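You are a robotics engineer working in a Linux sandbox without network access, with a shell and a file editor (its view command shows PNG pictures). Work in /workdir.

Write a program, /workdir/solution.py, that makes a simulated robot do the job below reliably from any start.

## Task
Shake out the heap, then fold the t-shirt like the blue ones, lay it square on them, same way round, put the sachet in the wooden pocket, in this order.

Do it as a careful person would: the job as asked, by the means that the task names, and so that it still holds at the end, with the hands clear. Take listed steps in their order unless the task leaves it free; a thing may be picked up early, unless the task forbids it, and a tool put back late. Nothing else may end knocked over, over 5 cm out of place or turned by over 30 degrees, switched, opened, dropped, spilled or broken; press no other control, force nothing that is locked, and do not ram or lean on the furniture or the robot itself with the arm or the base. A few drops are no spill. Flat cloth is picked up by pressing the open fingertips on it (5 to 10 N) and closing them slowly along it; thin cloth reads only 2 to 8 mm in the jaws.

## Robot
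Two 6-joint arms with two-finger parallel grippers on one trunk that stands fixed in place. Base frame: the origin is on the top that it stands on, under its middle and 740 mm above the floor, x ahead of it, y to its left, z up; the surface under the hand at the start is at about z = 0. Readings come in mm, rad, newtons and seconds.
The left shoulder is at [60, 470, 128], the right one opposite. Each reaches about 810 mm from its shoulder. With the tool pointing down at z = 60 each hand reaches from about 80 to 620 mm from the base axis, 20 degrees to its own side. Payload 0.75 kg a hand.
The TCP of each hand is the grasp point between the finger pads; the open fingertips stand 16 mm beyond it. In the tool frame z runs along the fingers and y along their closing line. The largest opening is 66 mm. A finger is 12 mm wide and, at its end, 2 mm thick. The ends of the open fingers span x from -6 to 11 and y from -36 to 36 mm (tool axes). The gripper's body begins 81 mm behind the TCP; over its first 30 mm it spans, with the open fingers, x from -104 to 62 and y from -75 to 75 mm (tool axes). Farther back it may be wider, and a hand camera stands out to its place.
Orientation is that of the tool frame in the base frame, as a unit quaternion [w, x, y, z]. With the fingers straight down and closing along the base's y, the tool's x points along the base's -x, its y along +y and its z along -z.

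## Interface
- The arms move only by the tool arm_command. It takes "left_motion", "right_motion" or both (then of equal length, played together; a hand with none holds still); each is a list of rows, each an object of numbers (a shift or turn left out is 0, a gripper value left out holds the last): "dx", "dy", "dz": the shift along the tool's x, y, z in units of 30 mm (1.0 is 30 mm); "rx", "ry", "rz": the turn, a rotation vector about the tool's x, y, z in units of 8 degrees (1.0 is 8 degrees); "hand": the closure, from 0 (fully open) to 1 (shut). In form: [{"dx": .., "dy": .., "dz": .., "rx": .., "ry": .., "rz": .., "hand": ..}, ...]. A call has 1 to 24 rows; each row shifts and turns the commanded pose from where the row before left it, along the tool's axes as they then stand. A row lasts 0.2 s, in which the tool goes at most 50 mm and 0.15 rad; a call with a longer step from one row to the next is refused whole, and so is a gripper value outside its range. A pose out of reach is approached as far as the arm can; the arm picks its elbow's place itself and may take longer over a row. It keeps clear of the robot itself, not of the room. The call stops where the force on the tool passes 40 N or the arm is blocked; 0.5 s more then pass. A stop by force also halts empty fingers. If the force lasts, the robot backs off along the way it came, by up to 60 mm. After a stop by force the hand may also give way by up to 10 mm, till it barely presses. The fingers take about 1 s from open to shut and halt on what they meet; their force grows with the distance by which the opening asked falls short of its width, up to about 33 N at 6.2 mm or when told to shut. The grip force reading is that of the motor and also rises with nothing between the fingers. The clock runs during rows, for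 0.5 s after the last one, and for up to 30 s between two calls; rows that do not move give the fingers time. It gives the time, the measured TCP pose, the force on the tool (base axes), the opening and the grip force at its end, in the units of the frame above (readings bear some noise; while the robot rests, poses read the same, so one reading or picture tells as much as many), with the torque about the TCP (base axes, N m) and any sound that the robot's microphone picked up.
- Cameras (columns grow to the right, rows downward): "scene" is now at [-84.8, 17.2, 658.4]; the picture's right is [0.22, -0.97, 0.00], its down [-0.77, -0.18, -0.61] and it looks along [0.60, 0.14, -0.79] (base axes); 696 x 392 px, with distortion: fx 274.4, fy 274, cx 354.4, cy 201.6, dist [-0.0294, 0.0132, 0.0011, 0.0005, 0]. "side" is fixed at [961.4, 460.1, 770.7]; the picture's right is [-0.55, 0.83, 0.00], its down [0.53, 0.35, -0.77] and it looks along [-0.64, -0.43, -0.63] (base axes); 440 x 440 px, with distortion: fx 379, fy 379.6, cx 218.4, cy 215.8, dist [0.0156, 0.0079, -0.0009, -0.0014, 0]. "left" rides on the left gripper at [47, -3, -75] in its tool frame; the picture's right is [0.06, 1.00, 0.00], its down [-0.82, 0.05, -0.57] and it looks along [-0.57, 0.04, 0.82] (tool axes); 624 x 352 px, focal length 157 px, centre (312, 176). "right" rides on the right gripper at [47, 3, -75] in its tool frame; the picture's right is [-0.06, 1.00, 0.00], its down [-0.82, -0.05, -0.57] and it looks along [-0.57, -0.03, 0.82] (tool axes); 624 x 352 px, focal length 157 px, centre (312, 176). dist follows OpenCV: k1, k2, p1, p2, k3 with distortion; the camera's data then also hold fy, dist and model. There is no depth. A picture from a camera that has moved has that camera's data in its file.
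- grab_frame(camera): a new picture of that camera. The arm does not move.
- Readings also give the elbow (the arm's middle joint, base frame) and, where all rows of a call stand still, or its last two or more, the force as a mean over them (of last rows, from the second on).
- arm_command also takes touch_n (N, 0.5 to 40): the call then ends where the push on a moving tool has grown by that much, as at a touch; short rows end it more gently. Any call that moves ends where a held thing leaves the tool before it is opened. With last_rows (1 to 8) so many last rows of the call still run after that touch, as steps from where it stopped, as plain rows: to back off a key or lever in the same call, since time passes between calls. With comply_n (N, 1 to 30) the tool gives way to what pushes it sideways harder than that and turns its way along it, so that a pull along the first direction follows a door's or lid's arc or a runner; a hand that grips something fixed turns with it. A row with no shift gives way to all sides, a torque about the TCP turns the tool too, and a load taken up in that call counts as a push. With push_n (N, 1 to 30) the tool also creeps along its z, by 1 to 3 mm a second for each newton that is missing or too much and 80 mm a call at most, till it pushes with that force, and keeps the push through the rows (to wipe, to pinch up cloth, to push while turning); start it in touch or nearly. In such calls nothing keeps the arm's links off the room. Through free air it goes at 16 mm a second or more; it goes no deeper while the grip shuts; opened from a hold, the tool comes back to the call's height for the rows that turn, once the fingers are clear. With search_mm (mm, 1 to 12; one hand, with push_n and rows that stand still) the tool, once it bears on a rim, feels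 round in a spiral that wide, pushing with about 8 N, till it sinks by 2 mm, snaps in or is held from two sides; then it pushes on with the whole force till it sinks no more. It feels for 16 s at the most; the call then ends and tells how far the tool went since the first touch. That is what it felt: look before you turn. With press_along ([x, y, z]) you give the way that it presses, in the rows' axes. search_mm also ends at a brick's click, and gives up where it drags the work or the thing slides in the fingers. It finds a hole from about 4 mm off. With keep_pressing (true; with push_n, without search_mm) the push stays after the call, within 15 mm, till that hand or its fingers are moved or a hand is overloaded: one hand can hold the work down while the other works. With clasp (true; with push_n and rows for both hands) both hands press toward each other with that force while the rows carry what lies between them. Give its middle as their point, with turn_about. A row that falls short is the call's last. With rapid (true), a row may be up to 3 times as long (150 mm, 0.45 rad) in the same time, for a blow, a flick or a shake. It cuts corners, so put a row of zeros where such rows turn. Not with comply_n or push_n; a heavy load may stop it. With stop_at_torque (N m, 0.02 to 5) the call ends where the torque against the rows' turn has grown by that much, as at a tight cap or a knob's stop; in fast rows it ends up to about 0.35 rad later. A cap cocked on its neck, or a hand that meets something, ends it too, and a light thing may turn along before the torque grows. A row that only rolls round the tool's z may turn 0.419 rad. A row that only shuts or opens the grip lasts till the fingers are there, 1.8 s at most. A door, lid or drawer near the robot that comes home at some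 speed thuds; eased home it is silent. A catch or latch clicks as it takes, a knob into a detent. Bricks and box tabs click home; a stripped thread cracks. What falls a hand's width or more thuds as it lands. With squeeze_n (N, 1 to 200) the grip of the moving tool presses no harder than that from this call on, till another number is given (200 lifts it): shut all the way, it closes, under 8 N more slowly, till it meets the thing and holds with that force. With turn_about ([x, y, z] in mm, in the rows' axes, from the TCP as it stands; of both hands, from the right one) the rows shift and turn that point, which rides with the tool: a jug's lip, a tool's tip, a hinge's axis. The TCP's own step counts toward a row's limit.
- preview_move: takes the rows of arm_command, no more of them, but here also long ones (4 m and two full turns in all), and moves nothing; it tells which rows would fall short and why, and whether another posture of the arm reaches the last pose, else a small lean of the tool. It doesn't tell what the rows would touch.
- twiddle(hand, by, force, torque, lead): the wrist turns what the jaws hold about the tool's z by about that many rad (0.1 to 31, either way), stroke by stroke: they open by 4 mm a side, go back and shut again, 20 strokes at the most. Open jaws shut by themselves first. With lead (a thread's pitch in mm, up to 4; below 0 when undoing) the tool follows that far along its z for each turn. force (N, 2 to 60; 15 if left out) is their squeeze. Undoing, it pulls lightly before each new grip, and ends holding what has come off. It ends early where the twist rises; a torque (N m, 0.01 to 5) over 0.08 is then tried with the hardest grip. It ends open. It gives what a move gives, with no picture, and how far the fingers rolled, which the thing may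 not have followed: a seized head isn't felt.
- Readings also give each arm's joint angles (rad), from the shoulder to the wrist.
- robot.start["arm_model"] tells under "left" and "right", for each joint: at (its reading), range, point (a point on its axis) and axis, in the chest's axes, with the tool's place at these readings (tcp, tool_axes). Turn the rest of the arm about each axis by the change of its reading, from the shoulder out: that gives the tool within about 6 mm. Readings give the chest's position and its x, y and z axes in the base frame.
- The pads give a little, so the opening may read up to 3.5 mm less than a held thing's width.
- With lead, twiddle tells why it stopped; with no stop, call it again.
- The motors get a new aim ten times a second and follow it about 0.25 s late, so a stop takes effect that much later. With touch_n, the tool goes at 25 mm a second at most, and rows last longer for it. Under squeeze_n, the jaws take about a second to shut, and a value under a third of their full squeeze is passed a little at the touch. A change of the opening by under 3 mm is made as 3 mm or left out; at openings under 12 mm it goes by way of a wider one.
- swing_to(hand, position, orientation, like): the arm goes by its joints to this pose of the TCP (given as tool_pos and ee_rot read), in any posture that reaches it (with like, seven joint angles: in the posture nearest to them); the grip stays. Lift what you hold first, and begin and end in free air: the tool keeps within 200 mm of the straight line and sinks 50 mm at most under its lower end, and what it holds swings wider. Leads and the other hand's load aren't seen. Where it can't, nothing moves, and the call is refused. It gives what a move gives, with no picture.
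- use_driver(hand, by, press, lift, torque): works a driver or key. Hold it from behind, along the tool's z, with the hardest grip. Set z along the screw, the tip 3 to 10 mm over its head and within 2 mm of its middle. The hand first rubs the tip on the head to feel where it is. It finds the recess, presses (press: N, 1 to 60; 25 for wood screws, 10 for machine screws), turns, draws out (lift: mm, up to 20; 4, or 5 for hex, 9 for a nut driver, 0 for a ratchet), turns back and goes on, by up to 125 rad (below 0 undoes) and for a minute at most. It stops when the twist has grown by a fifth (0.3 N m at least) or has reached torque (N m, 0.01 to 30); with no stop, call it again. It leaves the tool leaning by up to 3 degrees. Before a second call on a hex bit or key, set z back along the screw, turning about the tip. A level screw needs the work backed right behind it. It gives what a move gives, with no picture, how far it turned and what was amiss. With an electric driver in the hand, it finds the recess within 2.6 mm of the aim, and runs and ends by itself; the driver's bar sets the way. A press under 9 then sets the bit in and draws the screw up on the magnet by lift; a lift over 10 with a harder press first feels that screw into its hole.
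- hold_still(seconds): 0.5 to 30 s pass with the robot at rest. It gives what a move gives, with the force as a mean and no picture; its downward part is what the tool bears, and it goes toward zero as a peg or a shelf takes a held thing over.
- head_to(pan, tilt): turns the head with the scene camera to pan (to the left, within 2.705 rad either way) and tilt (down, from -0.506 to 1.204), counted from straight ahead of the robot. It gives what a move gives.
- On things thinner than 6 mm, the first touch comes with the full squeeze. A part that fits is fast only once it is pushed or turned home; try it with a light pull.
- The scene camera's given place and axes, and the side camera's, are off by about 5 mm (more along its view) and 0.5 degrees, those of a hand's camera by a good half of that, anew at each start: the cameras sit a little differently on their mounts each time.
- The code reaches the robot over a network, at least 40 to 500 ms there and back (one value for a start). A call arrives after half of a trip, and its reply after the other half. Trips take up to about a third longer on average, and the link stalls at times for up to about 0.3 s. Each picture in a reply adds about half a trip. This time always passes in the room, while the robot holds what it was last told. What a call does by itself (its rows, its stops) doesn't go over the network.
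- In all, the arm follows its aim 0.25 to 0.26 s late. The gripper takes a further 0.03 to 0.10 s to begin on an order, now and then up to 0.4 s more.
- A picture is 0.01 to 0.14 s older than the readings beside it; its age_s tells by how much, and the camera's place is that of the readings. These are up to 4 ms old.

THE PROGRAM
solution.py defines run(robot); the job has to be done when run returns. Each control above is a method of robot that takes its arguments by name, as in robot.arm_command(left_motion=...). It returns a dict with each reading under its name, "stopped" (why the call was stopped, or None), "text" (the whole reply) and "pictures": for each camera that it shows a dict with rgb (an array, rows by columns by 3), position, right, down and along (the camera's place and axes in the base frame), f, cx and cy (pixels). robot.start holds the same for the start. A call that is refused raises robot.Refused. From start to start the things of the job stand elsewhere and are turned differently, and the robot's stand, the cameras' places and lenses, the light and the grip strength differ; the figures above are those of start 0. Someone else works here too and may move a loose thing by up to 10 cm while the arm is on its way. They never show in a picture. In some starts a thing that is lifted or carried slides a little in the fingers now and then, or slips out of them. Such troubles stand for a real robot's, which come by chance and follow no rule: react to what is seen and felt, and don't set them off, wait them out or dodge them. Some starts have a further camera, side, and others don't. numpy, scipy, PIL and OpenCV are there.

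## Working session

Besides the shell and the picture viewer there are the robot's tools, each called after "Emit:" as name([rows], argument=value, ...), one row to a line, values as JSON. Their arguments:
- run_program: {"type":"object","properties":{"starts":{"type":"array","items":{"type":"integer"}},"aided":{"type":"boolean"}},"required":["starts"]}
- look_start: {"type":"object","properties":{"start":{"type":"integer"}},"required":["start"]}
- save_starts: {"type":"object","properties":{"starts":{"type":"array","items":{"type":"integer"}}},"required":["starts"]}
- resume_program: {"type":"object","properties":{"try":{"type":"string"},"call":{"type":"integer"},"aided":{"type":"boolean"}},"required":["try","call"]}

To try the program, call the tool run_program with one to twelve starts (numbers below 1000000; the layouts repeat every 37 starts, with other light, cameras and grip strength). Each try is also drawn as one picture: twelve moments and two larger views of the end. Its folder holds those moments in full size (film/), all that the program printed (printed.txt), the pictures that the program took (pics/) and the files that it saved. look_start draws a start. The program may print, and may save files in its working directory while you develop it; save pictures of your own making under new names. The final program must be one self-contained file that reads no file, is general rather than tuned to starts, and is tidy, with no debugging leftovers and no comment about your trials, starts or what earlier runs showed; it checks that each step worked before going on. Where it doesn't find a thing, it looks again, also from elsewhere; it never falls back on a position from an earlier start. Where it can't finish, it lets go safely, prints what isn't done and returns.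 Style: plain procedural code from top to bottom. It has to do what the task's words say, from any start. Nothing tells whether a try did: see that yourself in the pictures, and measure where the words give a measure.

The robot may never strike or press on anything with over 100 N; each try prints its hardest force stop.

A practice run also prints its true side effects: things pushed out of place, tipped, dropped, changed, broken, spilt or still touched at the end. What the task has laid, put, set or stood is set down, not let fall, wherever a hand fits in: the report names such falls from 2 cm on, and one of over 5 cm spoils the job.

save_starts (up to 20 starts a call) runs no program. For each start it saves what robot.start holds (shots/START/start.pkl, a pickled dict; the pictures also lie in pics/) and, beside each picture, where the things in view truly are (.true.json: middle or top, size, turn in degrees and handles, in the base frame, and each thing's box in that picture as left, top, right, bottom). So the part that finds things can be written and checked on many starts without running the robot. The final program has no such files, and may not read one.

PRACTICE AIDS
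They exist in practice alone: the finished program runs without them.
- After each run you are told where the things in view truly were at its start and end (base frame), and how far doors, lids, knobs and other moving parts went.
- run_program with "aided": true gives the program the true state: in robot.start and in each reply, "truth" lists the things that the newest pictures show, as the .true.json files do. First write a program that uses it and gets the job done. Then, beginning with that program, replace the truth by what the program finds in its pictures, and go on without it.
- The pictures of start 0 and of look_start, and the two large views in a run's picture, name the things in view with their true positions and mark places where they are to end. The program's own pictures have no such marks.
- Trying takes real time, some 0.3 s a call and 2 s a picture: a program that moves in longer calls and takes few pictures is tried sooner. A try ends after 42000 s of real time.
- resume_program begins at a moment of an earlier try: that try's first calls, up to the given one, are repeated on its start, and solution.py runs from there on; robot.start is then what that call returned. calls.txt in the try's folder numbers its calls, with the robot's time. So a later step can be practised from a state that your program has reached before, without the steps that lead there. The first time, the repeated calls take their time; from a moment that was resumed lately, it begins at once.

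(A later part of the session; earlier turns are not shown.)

```bash
cd /workdir && cat src/b_vision.py
```

```text
# Pictures, seen from above

def picture(camera):
    return S['robot'].grab_frame(camera=camera)['pictures'][camera]


def project(cam, points):
    d = points - cam['position']
    depth = d @ cam['along']
    x, y = d @ cam['right'] / depth, d @ cam['down'] / depth
    k1, k2, p1, p2, k3 = cam.get('dist', [0] * 5)
    r2 = x * x + y * y
    gain = 1 + r2 * (k1 + r2 * (k2 + r2 * k3))
    u = cam['cx'] + cam['f'] * (x * gain + 2 * p1 * x * y + p2 * (r2 + 2 * x * x))
    v = cam['cy'] + cam.get('fy', cam['f']) * (y * gain + p1 * (r2 + 2 * y * y) + 2 * p2 * x * y)
    return np.where((depth > 0.3 * norm(d, axis=-1))[..., None], np.stack([u, v], -1), -9).astype(np.float32)


def plan_view(cam, z):
    rgb = cv2.GaussianBlur(cam['rgb'].astype(np.float32), (0, 0), 0.6)
    return cv2.remap(rgb, project(cam, on_level(GRID, z)), None, cv2.INTER_LINEAR)


def table_grey(cam):
    """The colour that this picture gives the grey table: the commonest one that is neither yellow nor in glare."""
    if 'grey' not in cam:
        rgb = plan_view(cam, 0)[(np.abs(GRID[..., 0] - 300) < 220) & (np.abs(GRID[..., 1]) < 520)]
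        low, high = rgb.min(1), rgb.max(1)
        rgb = rgb[(low > 45) & (high < np.minimum(1.75 * low, 246)) & (rgb[:, 1] < 1.3 * rgb[:, 2])]
        cam['grey'] = vec(150, 150, 145)
        if len(rgb) > 200:
            tint = rgb / rgb[:, 1:2]
            odd = norm(tint - np.median(tint, 0), axis=1)
            rgb = rgb[odd <= np.percentile(odd, 70)]
            cam['grey'] = np.median(rgb[rgb[:, 1] >= np.percentile(rgb[:, 1], 35)], 0)
    return cam['grey']


def sort_colours(cam, rgb):
    level = np.log(rgb / table_grey(cam) + 0.02)
    rg, gb, light = level[..., 0] - level[..., 1], level[..., 1] - level[..., 2], np.exp(level.max(-1))
    return {'yellow': (light > 0.16) & (gb > 0.24) & (gb > 2.15 * rg),
            'red': (light > 0.16) & (rg > 0.42) & (gb < 1.2 * rg),
            'purple': (light > 0.16) & (rg > 0.05) & (gb < -0.07) & (rg - gb > 0.17),
            'wood': (light > 0.3) & (rg > 0.07) & (gb > 0.08) & (gb <= 2.15 * rg),
            'blue': (light > 0.3) & (rg < -0.075) & (rg + gb < -0.17),
            'grey': (light > 0.33) & (np.abs(rg + 0.01) < 0.1) & (np.abs(gb) < 0.17),
            'seen': ~grown(light <= 0.03, 4)}


def colours(cam, z):
    """A mask on the grid for each colour, for things at the height z."""
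    return sort_colours(cam, plan_view(cam, z))


def hand_picture(hand):
    """A picture from a hand's camera, with its own fingers blacked out and the yellow deepened where glare pales it."""
    cam = picture(hand)
    rgb = np.maximum(cam['rgb'], 1).astype(np.float32)
    rgb[..., 2] *= np.where(rgb[..., 1] > 247, rgb[..., 2] / 255, 1)
    row, column = np.indices(rgb.shape[:2])
    between = np.abs(column - cam['cx']) < 0.77 * opening(hand) - 9 + 0.25 * (row - 143)
    cam['rgb'] = rgb * ((row < 134) | (between & (row < 260)))[..., None]
    return cam


# Masks on the grid

def cells(points):
    return (points[..., :2] - ORIGIN) / CELL


def sample(image, points):
    c = cells(points)
    return ndimage.map_coordinates(image.astype(np.float32), [c[..., 1], c[..., 0]], order=1)


def disc(mm):
    return cv2.getStructuringElement(cv2.MORPH_ELLIPSE, (2 * round(mm / CELL) + 1,) * 2)


def grown(mask, mm):
    return cv2.dilate(mask.astype(np.uint8), disc(mm)) > 0


def bridged(mask, mm):
    return cv2.morphologyEx(mask.astype(np.uint8), cv2.MORPH_CLOSE, disc(mm)) > 0


def solid_part(mask, mm):
    return cv2.morphologyEx(mask.astype(np.uint8), cv2.MORPH_OPEN, disc(mm)) > 0


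def around(xy, mm):
    return norm(GRID - xy[:2], axis=-1) < mm


def clearance(mask):
    """The distance from the mask, below zero inside it."""
    outside, inside = ndimage.distance_transform_edt(~mask), ndimage.distance_transform_edt(mask)
    return (outside - inside + np.where(mask, 0.5, -0.5)) * CELL


def blob(mask, least_area, bridge=3):
    """The largest patch of the mask, or None if it is too small."""
    labels, count = ndimage.label(solid_part(bridged(mask, bridge), 4))
    sizes = np.bincount(labels.ravel())[1:]
    if count == 0 or sizes.max() * CELL ** 2 < least_area:
        return None
    return ndimage.binary_fill_holes(labels == 1 + sizes.argmax())


def outline(mask, step=3.):
    """Evenly spaced points round the mask, anticlockwise."""
    contour = max(cv2.findContours(mask.astype(np.uint8), cv2.RETR_EXTERNAL, cv2.CHAIN_APPROX_NONE)[0], key=len)
    ring = contour[:, 0] * CELL + ORIGIN
    if cv2.contourArea(ring.astype(np.float32), True) < 0:
        ring = ring[::-1]
    ring = ndimage.gaussian_filter1d(ring, 1.2, axis=0, mode='wrap')
    ring = np.vstack([ring, ring[:1]])
    walked = np.r_[0, np.cumsum(norm(np.diff(ring, axis=0), axis=1))]
    return np.column_stack([np.interp(np.arange(0, walked[-1], step), walked, ring[:, k]) for k in (0, 1)])


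def free_edge(mask, hidden, gap=7):
    """The points of an outline that do not border on what may hide more of the thing."""
    edge = outline(mask)
    return edge[sample(grown(hidden, gap), edge) < 0.5]


# Finding the table, the board, the pile and the sachet

def prism(corners, bottom, top):
    return np.array([(u, s * v, z) for u, v in corners for s in (-1, 1) for z in (bottom, top)], float)


def fit_solid(cam, edge, z, solid, guesses, spread=3.):
    """The frame in which a convex solid, as the camera draws it on level z, has that edge; and the error."""
    eye = cam['position']

    def misfit(frame):
        drawn = eye[:2] + (place(solid, frame) - eye[:2]) * (z - eye[2]) / (solid[:, 2:] - eye[2])
        hull = drawn[cv2.convexHull(drawn.astype(np.float32), returnPoints=False)[:, 0]]
        sides = np.roll(hull, -1, 0) - hull
        normals = np.c_[sides[:, 1], -sides[:, 0]] / norm(sides, axis=1)[:, None]
        return (edge @ normals.T - (hull * normals).sum(1)).max(1)

    fits = [optimize.least_squares(misfit, guess, loss='cauchy', f_scale=spread, max_nfev=30) for guess in guesses]
    best = min(fits, key=lambda fit: fit.cost)
    return best.x, np.median(np.abs(best.fun))


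def find_table(cam):
    c = colours(cam, 0)
    arms = (GRID[..., 0] < 240) & (np.abs(GRID[..., 1]) > 380)
    top = bridged((c['grey'] | c['yellow']) & ~arms, 4)
    main = blob(solid_part(top, 20), 100000)
    if main is None:
        return None
    pile = blob(c['blue'] & grown(main, 260), 15000)
    if pile is not None:
        main |= grown(pile, 110) & solid_part(top, 10) & (GRID[..., 0] < GRID[main][:, 0].max())
    hull = cv2.convexHull(cells(GRID[main]).round().astype(np.int32))
    return cv2.fillConvexPoly(np.zeros(main.shape, np.uint8), hull, 1) > 0


def find_board(cam, near=None, top='blue'):
    """The board's frame: the middle of its pocket and the heading from there to the pile, whose top has that colour."""
    c = colours(cam, 4)
    wood = c['wood'] & c['seen'] & grown(S['table'], 6)
    if near is None:
        pile = blob(c[top] & grown(S['table'], 60), 15000)
        wood = None if pile is None else blob(wood & around(GRID[pile].mean(0), 300), 3500, 5)
        if wood is None:
            return None
        pocket = GRID[np.unravel_index(clearance(wood).argmin(), wood.shape)]
        near = vec(*pocket, heading(GRID[pile].mean(0) - pocket))
    else:
        wood = blob(wood & around(place((70, 0), near), 290), 3000, 5)
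        if wood is None:
            return None
    edge = free_edge(wood, solid_part(c['blue'] | c['yellow'] | c['purple'], 5) | ~c['seen'])
    edge = edge[sample(grown(solid_part(c['grey'], 3), 10), edge) > 0.5]
    if len(edge) < 40:
        return None
    solid = prism([(BOARD_MIDDLE + s * BOARD[0] / 2, BOARD[1] / 2) for s in (-1, 1)], 0, BOARD_TOP)
    board, error = fit_solid(cam, edge, 4, solid, [near + (0, 0, turn) for turn in (-15, 0, 15)], 2.)
    return board if error < 3 and abs(board[2] - near[2]) < 40 else None


def match_board(cam, near, side):
    """The frame close to near in which the board's edges, at the pocket and on one side, part wood from table."""
    rgb = cv2.GaussianBlur(cam['rgb'].astype(np.float32), (0, 0), 1.)
    warmth = np.log((rgb[..., 0] + 6) / (rgb[..., 2] + 6))
    seen = cv2.erode((cam['rgb'].max(-1) > 0).astype(np.uint8), np.ones((7, 7)))
    end = [(BOARD_MIDDLE - BOARD[0] / 2, s * v, -1, 0) for s in (-1, 1) for v in range(72, 112, 4)]
    flank = [(u, side * BOARD[1] / 2, 0, side) for u in range(-36, 64, 5)]
    marks, normals = np.hsplit(np.array(end + flank, float), 2)
    level = np.where(((to_frame(cam['position'], near) - marks) * normals).sum(1) > 0, 1., BOARD_TOP)
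    shifts = np.stack(np.meshgrid(*[np.arange(-30, 31, 1.5)] * 2), -1).reshape(-1, 2)
    best = (-np.inf,)
    for turn in np.arange(-7.5, 8, 1.5):
        step, visible = 0, 1
        for depth in (-4.5, -1.5, 1.5, 4.5):
            points = shifts[:, None] + place(marks + depth * normals, near + (0, 0, turn))
            pixels = project(cam, np.dstack([points, np.broadcast_to(level, points.shape[:2])]))
            step = step - np.sign(depth) * cv2.remap(warmth, pixels, None, cv2.INTER_LINEAR) / 2
            visible = visible * cv2.remap(seen, pixels, None, cv2.INTER_NEAREST)
        votes = np.tanh(step / 0.35) * visible
        score = votes.sum(1) - 0.002 * (shifts ** 2).sum(1) - 0.02 * turn ** 2
        i = score.argmax()
        if score[i] > best[0]:
            best = score[i], near + (*shifts[i], turn), min(votes[i, :len(end)].sum(), votes[i, len(end):].sum())
    return best[1] if best[2] > 3.5 else None


def find_pile(cam, board):
    """The pile's frame: its middle and the heading from its collars to its far end."""
    usual = vec(*place((PILE_MIDDLE, -2), board), board[2])
    c = colours(cam, 42)
    blue = blob(c['blue'] & around(usual, 230), 25000)
    if blue is None:
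        return None
    solid = prism([(110, 78), (100, 89), (-88, 90), (-112, 48)], 40, 43)
    pile, error = fit_solid(cam, free_edge(blue, ~c['seen']), 42, solid, [usual])
    return pile if error < 4 and norm(pile[:2] - usual[:2]) > 20 else usual


def find_sachet(cam, room):
    c = colours(cam, 11)
    patch = blob(c['purple'] & c['seen'] & room, 700, 9)
    edge = [] if patch is None else free_edge(patch, ~c['seen'], 3)
    if len(edge) < 25:
        return None
    guesses = [vec(*GRID[patch].mean(0), turn) for turn in (0, 45, 90, 135)]
    sachet, error = fit_solid(cam, edge, 11, prism([(-31, 20), (31, 20)], 4, 19), guesses)
    return sachet if error < 4 else None


# Finding and measuring the shirt

def find_shirt(cam, z=4):
    c = colours(cam, z)
    yellow = c['yellow'] & grown(S['table'], 10)
    return blob(yellow | (c['red'] & ~c['wood'] & grown(yellow, 8) & S['table']), 8000)


def shows_print(cam, shirt):
    return (solid_part(colours(cam, 6)['red'], 2) & ~grown(~shirt, 8)).sum() * CELL ** 2 > 250


def far_ends(cam, shirt):
    """The two ends of the heap, the left one first; lengths along the line of sight are partly its height."""
    edge = outline(shirt, 4.)
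    sight = unit(edge.mean(0) - cam['position'][:2])
    d = edge[:, None] - edge
    length = np.hypot(0.8 * d @ sight, d @ perp(sight)) * (d[..., 1] > 0.7 * np.abs(d[..., 0]))
    return edge[list(np.unravel_index(length.argmax(), length.shape))]


def corners(edge, arm=11):
    back, ahead = np.roll(edge, arm, 0) - edge, np.roll(edge, -arm, 0) - edge
    angle = np.degrees(np.arctan2(ahead[:, 0] * back[:, 1] - ahead[:, 1] * back[:, 0], (ahead * back).sum(1))) % 360
    return np.flatnonzero((angle == ndimage.minimum_filter1d(angle, arm, mode='wrap')) & (angle < 140))


def new_ends(shirt, held):
    """The point of the outline farthest from where the shirt was last held, and the end opposite it; left one first."""
    edge = outline(shirt, 4.)
    away = norm(edge[:, None] - held, axis=-1)
    tip = away.sum(1).argmax()
    near = edge[away[:, away[tip].argmax()] < away[:, away[tip].argmax()].min() + 45]
    ends = np.array([edge[tip], near[norm(near - edge[tip], axis=1).argmax()]])
    return ends[np.argsort(-ends[:, 1])]


def find_hem(shirt, shunned=()):
    """The misfit and the two corners of what looks most like the hem; the shirt lies left of the way between them."""
    edge = outline(shirt)
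    found = [i for i in corners(edge) if all(norm(edge[i] - p) > 90 for p in shunned)]
    best, steps = (np.inf, None), np.arange(5, 45)
    for i in found:
        for j in found:
            width, count = norm(edge[j] - edge[i]), (j - i) % len(edge)
            if not 215 < width < 350 or 3 * count > 1.45 * width:
                continue
            across = unit(edge[j] - edge[i])
            bow = np.abs((np.roll(edge, -i, 0)[:count] - edge[i]) @ perp(across)).mean()
            lean = sum(np.abs((edge[(k + sign * steps) % len(edge)] - edge[k]) @ across).mean()
                       for k, sign in ((i, -1), (j, 1)))
            misfit = abs(width - SHIRT_WIDTH + 4) / 20 + bow / 5 + lean / 16
            if misfit < best[0]:
                best = misfit, edge[[i, j]]
    return best


def half_outline(shirt, frame, hand):
    """The outline in a frame, with v counted toward this hand's side."""
    return to_frame(outline(shirt, 2.), frame) * (1, SIDE[hand])


def reach_at(edge, u):
    """How far out such an outline goes at u."""
    return edge[np.abs(edge[:, 0] - u) < 5, 1].max(initial=0)


def side_line(edge, first, last):
    """Offset and slope of the outer edge between two values of u."""
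    us = np.arange(first, last, 8.)
    vs = np.array([reach_at(edge, u) for u in us])
    return optimize.least_squares(lambda line: line[0] + line[1] * us - vs, [np.median(vs), 0], loss='soft_l1',
                                  f_scale=2., x_scale=[1, 0.01]).x


def centred(shirt, frame, first, last):
    """The frame moved onto the line midway between the shirt's sides, and the width there."""
    left, right = (side_line(half_outline(shirt, frame, hand), first, last) for hand in HANDS)
    offset, slope = (left - right) / 2
    width = (left + right) @ (1, (first + last) / 2)
    return vec(*place((0, offset), frame), frame[2] + np.degrees(np.arctan(slope))), width


def ends_at(shirt, frame, v, within):
    """Where the shirt begins and ends along the frame, in a band about v."""
    inside = to_frame(GRID[shirt], frame)
    us = inside[np.abs(inside[:, 1] - v) < within, 0]
    insist(len(us) == 0 and 'the t-shirt has left its place')
    return us.min(), us.max()


def flat_frame(shirt, hem):
    """The frame at the middle of the hem if the shirt lies flat and straight before the robot, else None."""
    frame = vec(*hem.mean(0), heading(perp(hem[1] - hem[0])))
    for _ in range(2):
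        frame, width = centred(shirt, frame, 25, 215)
    body = [(u, v) for u in range(15, 400, 6) for v in range(-140, 141, 7) if u < 400 - 0.4 * max(abs(v) - 55, 0)]
    covered = sample(shirt, place(body, frame)).mean()
    log('   frame', np.round(frame, 1), 'width', round(width), 'cover', round(float(covered), 3))  #dev
    in_reach = frame[0] > 70 and abs(frame[2]) < 20 and all(distance(hand, spot(frame, hand, 410, 65)) < 735
                                                            for hand in HANDS)
    log('   reach', [round(distance(hand, spot(frame, hand, 410, 65))) for hand in HANDS])  #dev
    return frame if covered > 0.93 and 285 < width < 335 and in_reach else None


def folded_frame(shirt, near):
    """The frame at the middle of the folded shirt, headed about as near is, and half the shirt's length and width."""
    frame, width = centred(shirt, vec(*GRID[shirt].mean(0), near[2]), -70, 90)
    first, last = ends_at(shirt, frame, 0, 70)
    return vec(*place(((first + last) / 2, 0), frame), frame[2]), vec(last - first, width) / 2


def off_pile(cam, pile):
    """How far the folded shirt lies ahead of and left of the pile; its fold is shorter while the fingers hold it."""
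    shirt = find_shirt(cam, PILE_TOP + 12)
    insist(shirt is None and 'the t-shirt has left its place')
    return np.clip(to_frame(folded_frame(shirt, pile)[0], pile) + (8, 0), -45, 45)


def edge_along(c, p, out, span):
    """How far from p the yellow ends on the line along out, or None."""
    steps = np.arange(-span, span, 1.)
    line = p + steps[:, None] * out
    yellow, seen = (np.mean([sample(c[name], line + k * perp(out)) for k in (-4, 0, 4)], 0)
                    for name in ('yellow', 'seen'))
    score = np.cumsum((yellow - 0.5) * seen)
    i = score.argmax()
    return steps[i] if score[i] > 1.5 and score[i] - score[-1] > 1.5 else None


def doubt(name, p):
    """A hand's camera misses a thing at p. That fails the step, unless a new look has just put it at p once more."""
    seen_twice = any(norm(p[:2] - q) < 12 for q in S['doubts'])
    S['doubts'].append(p[:2])
    insist(not seen_twice and f'the {name} is not where it was seen')


def match_shirt(hand, c, shirt, target, tolerance):
    """Learn by how much this hand's camera puts the shirt, around target, off the scene camera's."""
    def window(image, middle, size):
        i, j = cells(middle).round().astype(int)
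        return np.pad(image.astype(np.float32), size)[j:j + 2 * size + 1, i:i + 2 * size + 1]

    def squares(size):
        k = (np.arange(-size, size + 1, dtype=np.float32) * CELL) ** 2
        return k[:, None] + k

    size, leeway, expected = 55, 14, target + S['offset'][hand]
    weight = window(c['seen'], expected, size) * np.exp(-squares(size) / 5000)
    yellow = window(c['yellow'], expected, size)
    miss = cv2.matchTemplate(window(shirt, target, size + leeway), weight * (1 - 2 * yellow), cv2.TM_CCORR)
    miss += (weight * yellow).sum()
    row, column = np.unravel_index((miss + 0.12 * squares(leeway)).argmin(), miss.shape)
    log('   match', hand, S['offset'][hand] - vec(column - leeway, row - leeway) * CELL, 'miss', round(float(miss[row, column] / weight.sum()), 3))  #dev
    if miss[row, column] > tolerance * weight.sum():
        doubt('t-shirt', target)
    else:
        S['offset'][hand] = S['offset'][hand] - vec(column - leeway, row - leeway) * CELL
        S['offsets'][hand].append(S['offset'][hand])


def usual_offset(hands=HANDS):
    """How far these hands have on average found things from where the scene camera puts them."""
    return np.mean([np.mean(S['offsets'][hand] or [vec(0, 0)], 0) for hand in hands], 0)


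# Looking for things

def search(name, find):
    """The scene picture and what find makes of it; the head and the empty arms move until it shows the thing."""
    reset_aims()
    for view, arms in (((0, 1.0), None), ((0.4, 0.9), None), ((-0.4, 0.9), None), ((0, 0.85), (330, 560)),
                       ((0.4, 1.1), None), ((-0.4, 1.1), (260, 300))):
        if arms:
            park(HANDS, *arms)
        if view != S['view']:
            S['view'], S['reading'] = view, S['robot'].head_to(pan=view[0], tilt=view[1])
        cam = picture('scene')
        found = find(cam)
        if found is not None:
            return cam, found
        log('   not found', name, view)  #dev
    raise RuntimeError(f'the {name} is not to be seen')


def look_at_shirt():
    return search('t-shirt', find_shirt)[1]


def look_at_board():
    def find(cam):
        boards = (find_board(cam, near, top) for near, top in ((S['board'], 'blue'), (None, 'blue'), (None, 'yellow')))
        return next((board for board in boards if board is not None), None)

    S['board'] = search('board', find)[1]
    return S['board']
```

```bash
cd /workdir && sed -n 1,400p src/c_steps.py
```

```text
# Pinching cloth

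def edge_grip(hand, inner, out, toward, width, tilt, pitch, follow):
    """A grip across an edge: one fingertip at inner on the cloth, the other width mm farther out and lower."""
    middle, slope = inner + out * width / 2, np.tan(np.radians(pitch))
    head = heading(perp(out) * np.sign(perp(out) @ toward))
    R = leaning(hand, [on_level(middle, -8), on_level(middle + 8 * along(head), 50)], head, tilt,
                (heading(-out), pitch))
    return {'middle': middle, 'R': R, 'span': width * np.hypot(1, slope), 'rise': width / 2 * slope,
            'draw': -out * (follow * width + 4 * give(hand, middle)),
            'peek': along(head) * max(0, 14 - 50 * R[:2, 2] @ along(head)) + 38 * slope * out}


def corner_target(corner, ahead, aside, grip, toward):
    """The target for a pinch at a corner whose edges face ahead and aside."""
    inner = corner - grip[0] * ahead - grip[1] * aside
    return inner, along(grip[2]) @ (ahead, aside), toward, [(aside, grip[1]), (ahead, grip[0])]


def give(hand, p):
    """By how many mm the arm yields to a newton there."""
    return (distance(hand, p) / 460) ** 2


def hover(grips, z):
    """Hold the open hands over their grips so that their cameras see them."""
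    ways = {}
    for hand, grip in grips.items():
        p = grip['middle'] + grip['peek']
        ways[hand] = [way(hand, 0.85 * p + 0.15 * aim(hand)[:2], z + 55, grip['R'], closure(grip['span']), FAST),
                      way(hand, p, z, grip['R'])]
    go(ways)


def press_and_shut(grips, surface):
    """Press the open fingertips down till the force shows it, and close them slowly along the table."""
    level = {hand: max(surface, grip['rise']) for hand, grip in grips.items()}
    go({hand: [point(grip['middle'], level[hand] + 18, grip['R'], closure(grip['span']))]
        for hand, grip in grips.items()}, 14)
    log('   lag', {h: np.round(lag(h), 1) for h in grips}, 'F', {h: force(h)[2] for h in grips})  #dev
    ways = {}
    for hand, grip in grips.items():
        p, off = grip['middle'], np.clip(lag(hand), -6, (6, 6, 8))
        z = level[hand] - off[2] - 4 * give(hand, p) + 12 * norm(grip['R'][:2, 2])
        ways[hand] = [point(p - off[:2] - 1.5 * along(bearing(hand, p)), z, grip['R'])]
    for _ in range(4):
        play(route(ways, 9))
        show('down', ways)  #dev
        ways = {hand: [point(p, p[2] - min(11 - force(hand)[2], 8) * give(hand, p), R)]
                for hand, (p, R) in S['aim'].items() if hand in grips and force(hand)[2] < 6.5}
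        if not ways:
            break
    paths = {}
    for hand, grip in grips.items():
        p, R = S['aim'][hand]
        p = p - (0, 0, (np.clip(10 - force(hand)[2], 0, 8) - np.clip(force(hand)[2] - 18, 0, 6) / 2) * give(hand, p))
        draw = on_level(grip['draw'], -grip['rise'])
        paths[hand] = [(p, R, S['closed'][hand])] + [(p + draw * k, R, 1.) for k in (0.1, 0.35, 0.65, 0.85, 0.93, 1)]
        S['pinched'][hand] = grip['middle'], R
    S['squeeze'] = 30
    play(paths)
    S['squeeze'] = 200
    if any(holds(hand) and S['reading'][hand + '_grip_force'] < 10 for hand in grips):
        set_fingers(grips, 1.)
    show('pinch', grips)  #dev


def poor_grips(grips, least, together=False):
    """Open the hands that hold less cloth than that, or all of them if they work too closely to try again singly."""
    poor = [hand for hand in grips if not holds(hand) or opening(hand) < least]
    paths = {}
    for hand in grips if poor and together else poor:
        p, R = on_level(aim(hand), measured(hand)[0][2] + 9), S['aim'][hand][1]
        paths[hand] = [(p, R, 1.), (p, R, 1.), (p, R, closure(grips[hand]['span']))]
    if paths:
        log('   MISSED', list(paths))  #dev
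        play(paths)
    return list(paths)


def pinch_edges(shirt, targets, pitch=4., tilts=(0, 0), surface=2., follow=0.35, thick=1.55, together=False):
    """Pinch the shirt next to its outline. Gives the pinched points as the scene camera would place them.

    A target is the inner fingertip's place, the way to the outer one, roughly the way that the hand faces, and the way
    and distance to each edge close by.
    """
    todo, pinched = list(targets), {}
    for deeper, gap, steeper, least in ((0, 9, 0, thick), (4, 5, -5, 0.8 * thick), (8, 9, 4, 0)):
        grips, inward = {}, {}
        for hand in todo:
            inner, out, toward, edges = targets[hand]
            width = min((far + deeper) / max(normal @ out, 0.1) for normal, far in edges) + gap
            inward[hand] = -deeper * sum(normal for normal, _ in edges)
            grips[hand] = edge_grip(hand, inner + S['offset'][hand] + inward[hand], out, toward, width,
                                    tilts[HANDS.index(hand)], pitch + steeper, follow)
        hover(grips, surface + 38)
        for hand, grip in grips.items():
            inner, _, _, edges = targets[hand]
            c, planned = colours(hand_picture(hand), surface + 1.5), inner + S['offset'][hand]
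            match_shirt(hand, c, shirt, inner, 0.13 + 0.025 * surface)
            seen = inner + S['offset'][hand]
            for normal, far in edges:
                log('   edge', hand, edge_along(c, seen + far * normal, normal, 16 + 2 * deeper))  #dev
                seen = seen + normal * (edge_along(c, seen + far * normal, normal, 16 + 2 * deeper) or 0)
            grip['middle'] = grip['middle'] + seen - planned
            pinched[hand] = seen - S['offset'][hand] + inward[hand]
        press_and_shut(grips, surface)
        todo = poor_grips(grips, least, together)
        if not todo:
            return pinched
    raise RuntimeError('the fingers get no hold of the t-shirt')


def put_back():
    """After a mishap near the table: take what a hand still holds back to where it was pinched, and let go."""
    ways = {}
    for hand in filter(holds, HANDS):
        p, R = S['pinched'][hand]
        height = 12 + min(0.3 * norm(aim(hand)[:2] - p), 90)
        ways[hand] = [way(hand, (aim(hand)[:2] + p) / 2, max(height, aim(hand)[2] / 2), R), way(hand, p, 10, R)]
    if ways:
        play(route(ways, 28))
    let_go(HANDS)


def put_down():
    """After a mishap in the air: draw what is still held out on the table, and let go. Gives where the hands did."""
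    high = [hand for hand in HANDS if holds(hand) and aim(hand)[2] > 60]
    if len(high) < 2:
        let_go([hand for hand in HANDS if hand not in high], 40)
    if not high:
        return None
    if len(high) == 2:
        half = norm(aim('left') - aim('right')) / 2
        stations = (480, half, -55, 440, 55), (370, half, -55, 250, 40), (190, half, -55, 20, 20)
    else:
        stations = (430, 70, 0, 510, 70), (520, 35, 0, 510, 70), (325, 100, -35, 265, 45), (130, 170, -70, 20, 20)
    ways = {hand: [aloft(hand, aim(hand), max(aim(hand)[2], 400), 55)]
            + [aloft(hand, (x, y + SIDE[hand] * out), z, tilt) for x, out, y, z, tilt in stations] for hand in high}
    play(route(ways))
    held = np.array([aim(hand)[:2] for hand in high])
    let_go(high, 34)
    return held


# Shaking out

def choose_place(cam, shirt, half_shape, best_x, xs):
    """Where on the table a shape, given by one half, lies clear of the other things."""
    c = colours(cam, 0)
    things = solid_part(c['wood'] | c['blue'] | c['purple'], 6) & ~grown(shirt, 8)
    spots = np.array([(x, y) for x in xs for y in range(-130, 46, 5)], float)
    shape = np.array([(u, s * v) for u, v in half_shape for s in (-1, 1)], float)
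    room = sample(clearance(things | ~S['table']), spots[:, None] + shape).min(1)
    best = (np.minimum(room, 24) - np.abs(spots - (best_x, -55)) @ (0.2, 0.15)).argmax()
    log('   place', spots[best], 'room', round(float(room[best])))  #dev
    return spots[best]


def pinch_heap(ends, takers):
    """Pinch ends of the heap; takers tells which hand takes which end."""
    on_pile = (np.abs(to_frame(ends, S['board']) - (PILE_MIDDLE, 0)) < PILE / 2 - 15).all(1).any()
    insist(on_pile and 'the t-shirt lies crumpled on the pile')

    def grip_at(hand, p):
        out = unit(ends[takers[hand]] - ends[1 - takers[hand]])
        return {'middle': p, 'out': out, 'span': 36, 'rise': 0, 'draw': -4 * out, 'peek': 0,
                'R': leaning(hand, [on_level(p, -8), on_level(p, 110)], bearing(hand, p), 24)}

    grips = {hand: grip_at(hand, ends[k] - 12 * unit(ends[k] - ends[1 - k])) for hand, k in takers.items()}
    for depth, least in (10, 1.85), (13, 1.5), (16, 0):
        hover(grips, 70)
        for hand, grip in grips.items():
            c = colours(hand_picture(hand), 5)
            cloth = c['yellow'] & c['seen'] & around(grip['middle'], 55)
            insist(cloth.sum() < 25 and 'the heap is not where it was seen')
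            inside = -clearance(c['yellow'] | ~c['seen'])[cloth]
            points = GRID[cloth][inside >= min(depth, inside.max())]
            outmost = points @ grip['out'] - 0.35 * norm(points - grip['middle'], axis=1)
            grips[hand] = grip_at(hand, points[outmost.argmax()])
        press_and_shut(grips, 3.)
        grips = {hand: grips[hand] for hand in poor_grips(grips, least)}
        if not grips:
            return
    raise RuntimeError('the fingers get no hold of the heap')


def draw_nearer(ends, k):
    """One hand draws the end of the heap that the other one cannot reach toward that hand."""
    hand, toward = HANDS[1 - k], -along(bearing(HANDS[k], ends[k]))
    pinch_heap(ends, {hand: k})
    p, R = S['aim'][hand]
    carry({hand: [raised(hand, 45), way(hand, p[:2] + 90 * toward, 45, R), way(hand, p[:2] + 120 * toward, 14, R)]}, 30)
    let_go([hand], 34)


def spread_heap(cam, shirt, ends, half):
    """Lift the heap by its ends, stretch and shake it, and draw it out toward the robot. Gives where it was let go."""
    x0, y0 = choose_place(cam, shirt, [(0, 235), (40, 215), (90, 165), (200, 165), (325, 165)], 165, range(135, 200, 5))
    pinch_heap(ends, {'left': 0, 'right': 1})

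    def held(hand, x, z, tilt):
        return aloft(hand, vec(x, y0 + SIDE[hand] * half), z, tilt)

    carry({hand: [raised(hand, 90), aloft(hand, (held(hand, 380, 450, 55)[0] + aim(hand)) / 2, 290, 40),
                  held(hand, 380, 450, 55)] for hand in HANDS})
    while half < 220 and force('right')[1] - force('left')[1] < 7:
        half += 18
        carry({hand: [held(hand, 380, 450, 55)] for hand in HANDS})
    log('   stretched', half)  #dev
    half -= 4
    shake(2)
    carry({hand: [held(hand, x0 + 390, 375, 55), held(hand, x0 + 240, 240, 40), held(hand, x0, 20, 20)]
           for hand in HANDS})
    let_go(HANDS, 34, {hand: vec(-12, 12 * SIDE[hand]) for hand in HANDS})
    return vec((x0, y0 + half), (x0, y0 - half))


def pinch_hem(shirt, hem, first):
    """Pinch the hem's corners, the left hand that with the index first. Gives half the span that keeps it taut."""
    across = unit(hem[1] - hem[0])
    pinch_edges(shirt, {hand: corner_target(hem[k], -perp(across), (2 * k - 1) * across, HEM_GRIP,
                                            along(0.7 * bearing(hand, hem[k])))
                        for hand, k in zip(HANDS, (first, 1 - first))}, 3, (15, 15), thick=1.85)
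    log('   hem span', round(norm(aim('left') - aim('right')) / 2 + 3), 'of', round(norm(hem[1] - hem[0]) / 2))  #dev
    return norm(aim('left') - aim('right')) / 2 + 3


def lay_from_hem(cam, shirt, hem, first):
    """Hang the shirt from its hem, shake it, and draw it out flat toward the robot. Gives where it was let go."""
    shape = [(0, 160), (120, 160), (245, 195), (290, 215), (330, 230), (385, 135), (425, 55), (420, 0)]
    x0, y0 = choose_place(cam, shirt, shape, 120, range(95, 160, 5))
    half = pinch_hem(shirt, hem, first)

    def at(hand, x):
        return vec(x + S['offset'][hand][0], y0 + SIDE[hand] * half)

    def held(hand, x, z, tilt):
        return way(hand, at(hand, x), z, facing(-90 * SIDE[hand], min(tilt, 45)))

    carry({hand: [raised(hand, 70), held(hand, np.clip(hem[0, 0], 320, 460), 330, 50), held(hand, 460, 535, 72)]
           for hand in HANDS})
    shake(1)
    peek('side'); log('   tension', (force('right') - force('left'))[1] / 2)  #dev
    ways = {}
    for hand in HANDS:
        R = laying(hand, vec(0, 0, 0), HEM_GRIP[2], 12, 3)
        ways[hand] = [held(hand, 590, 440, 65), held(hand, 400, 290, 45), way(hand, at(hand, x0 + 90), 70, R),
                      way(hand, at(hand, x0 + 18), 4, R, None, 30)]
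    carry(ways)
    let_go(HANDS, 24, {hand: 24 * along((180 - HEM_GRIP[2]) * SIDE[hand]) for hand in HANDS})
    return np.array([at(hand, x0) for hand in HANDS])


def lay_crosswise(shirt, hem):
    """Lay the shirt down with one corner of its hem behind the other, so that the hands can change corners."""
    half = pinch_hem(shirt, hem, 0)
    stations = ((300, -55, 90, 240, 40), (350, -55, 90, 440, 55), (350, -110, 135, 440, 55), (350, -170, 180, 400, 55),
                (350, -90, 180, 220, 40), (350, 40, 180, 12, 20))
    carry({hand: [raised(hand, 70)] + [aloft(hand, vec(x, y) + SIDE[hand] * half * along(turn), z, tilt)
                                       for x, y, turn, z, tilt in stations] for hand in HANDS})
    let_go(HANDS, 24, {hand: vec(0, 20) for hand in HANDS})


def shake_out():
    """Work on the shirt till it lies flat, front down, with its hem toward the robot. Gives its mask and frame."""
    moves, held = [None], None
    for moves_left in range(12, -1, -1):
        cam, shirt = search('t-shirt', find_shirt)
        last = next(move for move in moves[::-1] if move != 'mishap')
        misfit, hem = find_hem(shirt, held if last == 'spread' else ())
        frame = flat_frame(shirt, hem) if misfit < 5 else None
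        note('shake out', moves, 'hem', round(misfit, 1), 'area', shirt.sum() * CELL ** 2, 'print', shows_print(cam, shirt))  #dev
        if frame is not None and not shows_print(cam, shirt):
            return shirt, frame
        insist(not moves_left and 'the t-shirt does not come to lie flat')
        ends = far_ends(cam, shirt) if held is None else new_ends(shirt, held)
        stretch, area = list(map(distance, HANDS, ends)), shirt.sum() * CELL ** 2
        by_hem = area > 70000 and misfit < 8 if last in ('spread', 'crosswise') else area > 115000 and misfit < 5.5
        if by_hem:
            first = hem[:, 0 if last == 'crosswise' else 1].argmax()
            stuck = moves[-2:] == ['mishap'] * 2 or (moves[-3:] == ['hem'] * 3 and frame is None)
            by_hem = not stuck and max(map(distance, HANDS, hem[[first, 1 - first]])) < 735
        try:
            if by_hem and frame is not None:
                move, held = 'crosswise', lay_crosswise(shirt, hem)
            elif by_hem:
                move, held = 'hem', lay_from_hem(cam, shirt, hem, first)
            elif max(stretch) > 735:
                move = 'nearer'
                draw_nearer(ends, np.argmax(stretch))
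            else:
                half = 185 if held is None and area < 36000 else min(185, norm(ends[0] - ends[1]) / 2)
                move, held = 'spread', spread_heap(cam, shirt, ends, half)
        except RuntimeError:
            mishap()  #dev
            laid = put_down()
            move, held = ('mishap', held) if laid is None else ('put down', laid)
        moves.append(move)


# Folding

def fold_over(hand, frame, start, flat, line, top):
    """Carry the pinched point from start over the line to the mirror image of its place on the flat shirt."""
    pivot = line + 5

    def at(u, v, z, pace):
        return way(hand, spot(frame, hand, u, v) + S['offset'][hand], z, S['pinched'][hand][1], None, pace)

    arc = []
    for angle in (40, 70, 105, 135):
        u, v = start + (flat - start) * min(1, angle / 105)
        out, up = 0.93 * (v - pivot) * along(angle)
        arc.append(at(u, pivot + out, 4 + up, 28))
    end = 2 * pivot - flat[1]
    log('   fold', hand, np.round(start), np.round(flat), round(end))  #dev
    carry({hand: arc + [at(flat[0], end + 14, top + 10, 28), at(flat[0], end, top, 15)]})
    let_go([hand], 22, {hand: -22 * outward(frame, hand)})


def smoothed_out(edge):
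    """Where a point of the outline would be on the flat shirt; a sleeve with its end turned in lies farther up."""
    if edge[0] < 200:
        return edge
    return edge + (min(19, norm(CUFF - edge)) * unit(CUFF - edge) if edge[0] < CUFF[0] + 10 else (-8, 14))


def fold_edges(shirt, frame, edges, bite, line, tops):
    """Pinch the sides at edges, and fold first the left and then the right one over the line."""
    pinched = pinch_edges(shirt, {hand: (spot(frame, hand, u, v - bite), outward(frame, hand), along(frame[2]),
                                         [(outward(frame, hand), bite)]) for hand, (u, v) in edges.items()})
    start = {hand: to_frame(p, frame) * (1, SIDE[hand]) for hand, p in pinched.items()}
    if len(edges) == 2:
        u, v = start['right']
        flap, aside = v - line - 5, tipped(S['aim']['right'][1], frame[2] + 90, 25)
        carry({'right': [way('right', spot(frame, 'right', u, v - 0.04 * flap) + S['offset']['right'], 4 + 0.25 * flap,
                             aside)]}, 28)
    for hand, top in zip(HANDS, tops):
        if hand in edges:
            fold_over(hand, frame, start[hand], start[hand] + smoothed_out(edges[hand]) - edges[hand], line, top)


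def waist(edge):
    return vec(55, reach_at(edge, 55))


def cuff(edge):
    """The place for the fingers on a sleeve's end."""
    sleeve = edge[(edge[:, 0] > 235) & (edge[:, 0] < 365)]
    insist(len(sleeve) == 0 and 'the t-shirt has left its place')
    u = min(sleeve[sleeve[:, 1] > sleeve[:, 1].max() - 3, 0].mean() - 16, 325)
    return vec(u, reach_at(edge, u))


def fold_in_sides(shirt, frame):
    """Fold in the sides at the hem, then at the sleeves. Gives the shirt's new mask."""
    for find, bite, line, tops in (waist, 16, WAIST_LINE, (7, 7)), (cuff, 18, CUFF_LINE, (9, 13)):
        for tries_left in (3, 2, 1, 0):
            edges = {hand: find(half_outline(shirt, frame, hand)) for hand in HANDS}
            note('sides', find.__name__, {h: np.round(e) for h, e in edges.items()})  #dev
            edges = {hand: edge for hand, edge in edges.items() if edge[1] > 122}
            if not edges:
                break
            insist(not tries_left and 'a side of the t-shirt does not stay folded')
            try:
                fold_edges(shirt, frame, edges, bite, line, tops)
                shirt = look_at_shirt()
            except RuntimeError:
                mishap()  #dev
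                put_back()
                before, shirt = shirt, look_at_shirt()
                if abs(shirt.sum() / before.sum() - 1) < 0.04:
                    frame = frame + on_level(GRID[shirt].mean(0) - GRID[before].mean(0), 0)
    return shirt


def end_corners(shirt, frame, end, grip):
    """Targets at the corners of the near (-1) or far (1) end of the shirt, once its sides are folded in."""
    targets = {}
    for hand in HANDS:
        u = ends_at(shirt, frame, 60 * SIDE[hand], 4)[end > 0]
        v = np.clip(reach_at(half_outline(shirt, frame, hand), u - end * (grip[0] + 10)), 68, 112)
        u = ends_at(shirt, frame, (v - grip[1]) * SIDE[hand], 3)[end > 0]
        log('   corner', hand, round(u), round(v))  #dev
        out = outward(frame, hand)
        targets[hand] = corner_target(spot(frame, hand, u, v), end * along(frame[2]), out, grip, -out)
    return targets


def near_tilts(frame):
    """The tilts that keep both hands, at the near corners of the shirt, clear of each other and the robot's post."""
    return np.clip(vec(2, 0) - vec(0.2, -0.2) * frame[1], 2, 16)


def hem_middle(shirt, frame):
    """The middle of the folded shirt's near end."""
    u = np.mean([ends_at(shirt, frame, v, 10)[0] for v in (-60, 60)])
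    left, right = (np.mean([reach_at(half_outline(shirt, frame, hand), u + k) for k in (20, 35, 50)]) for hand in HANDS)
    return vec(u, (left - right) / 2)
```

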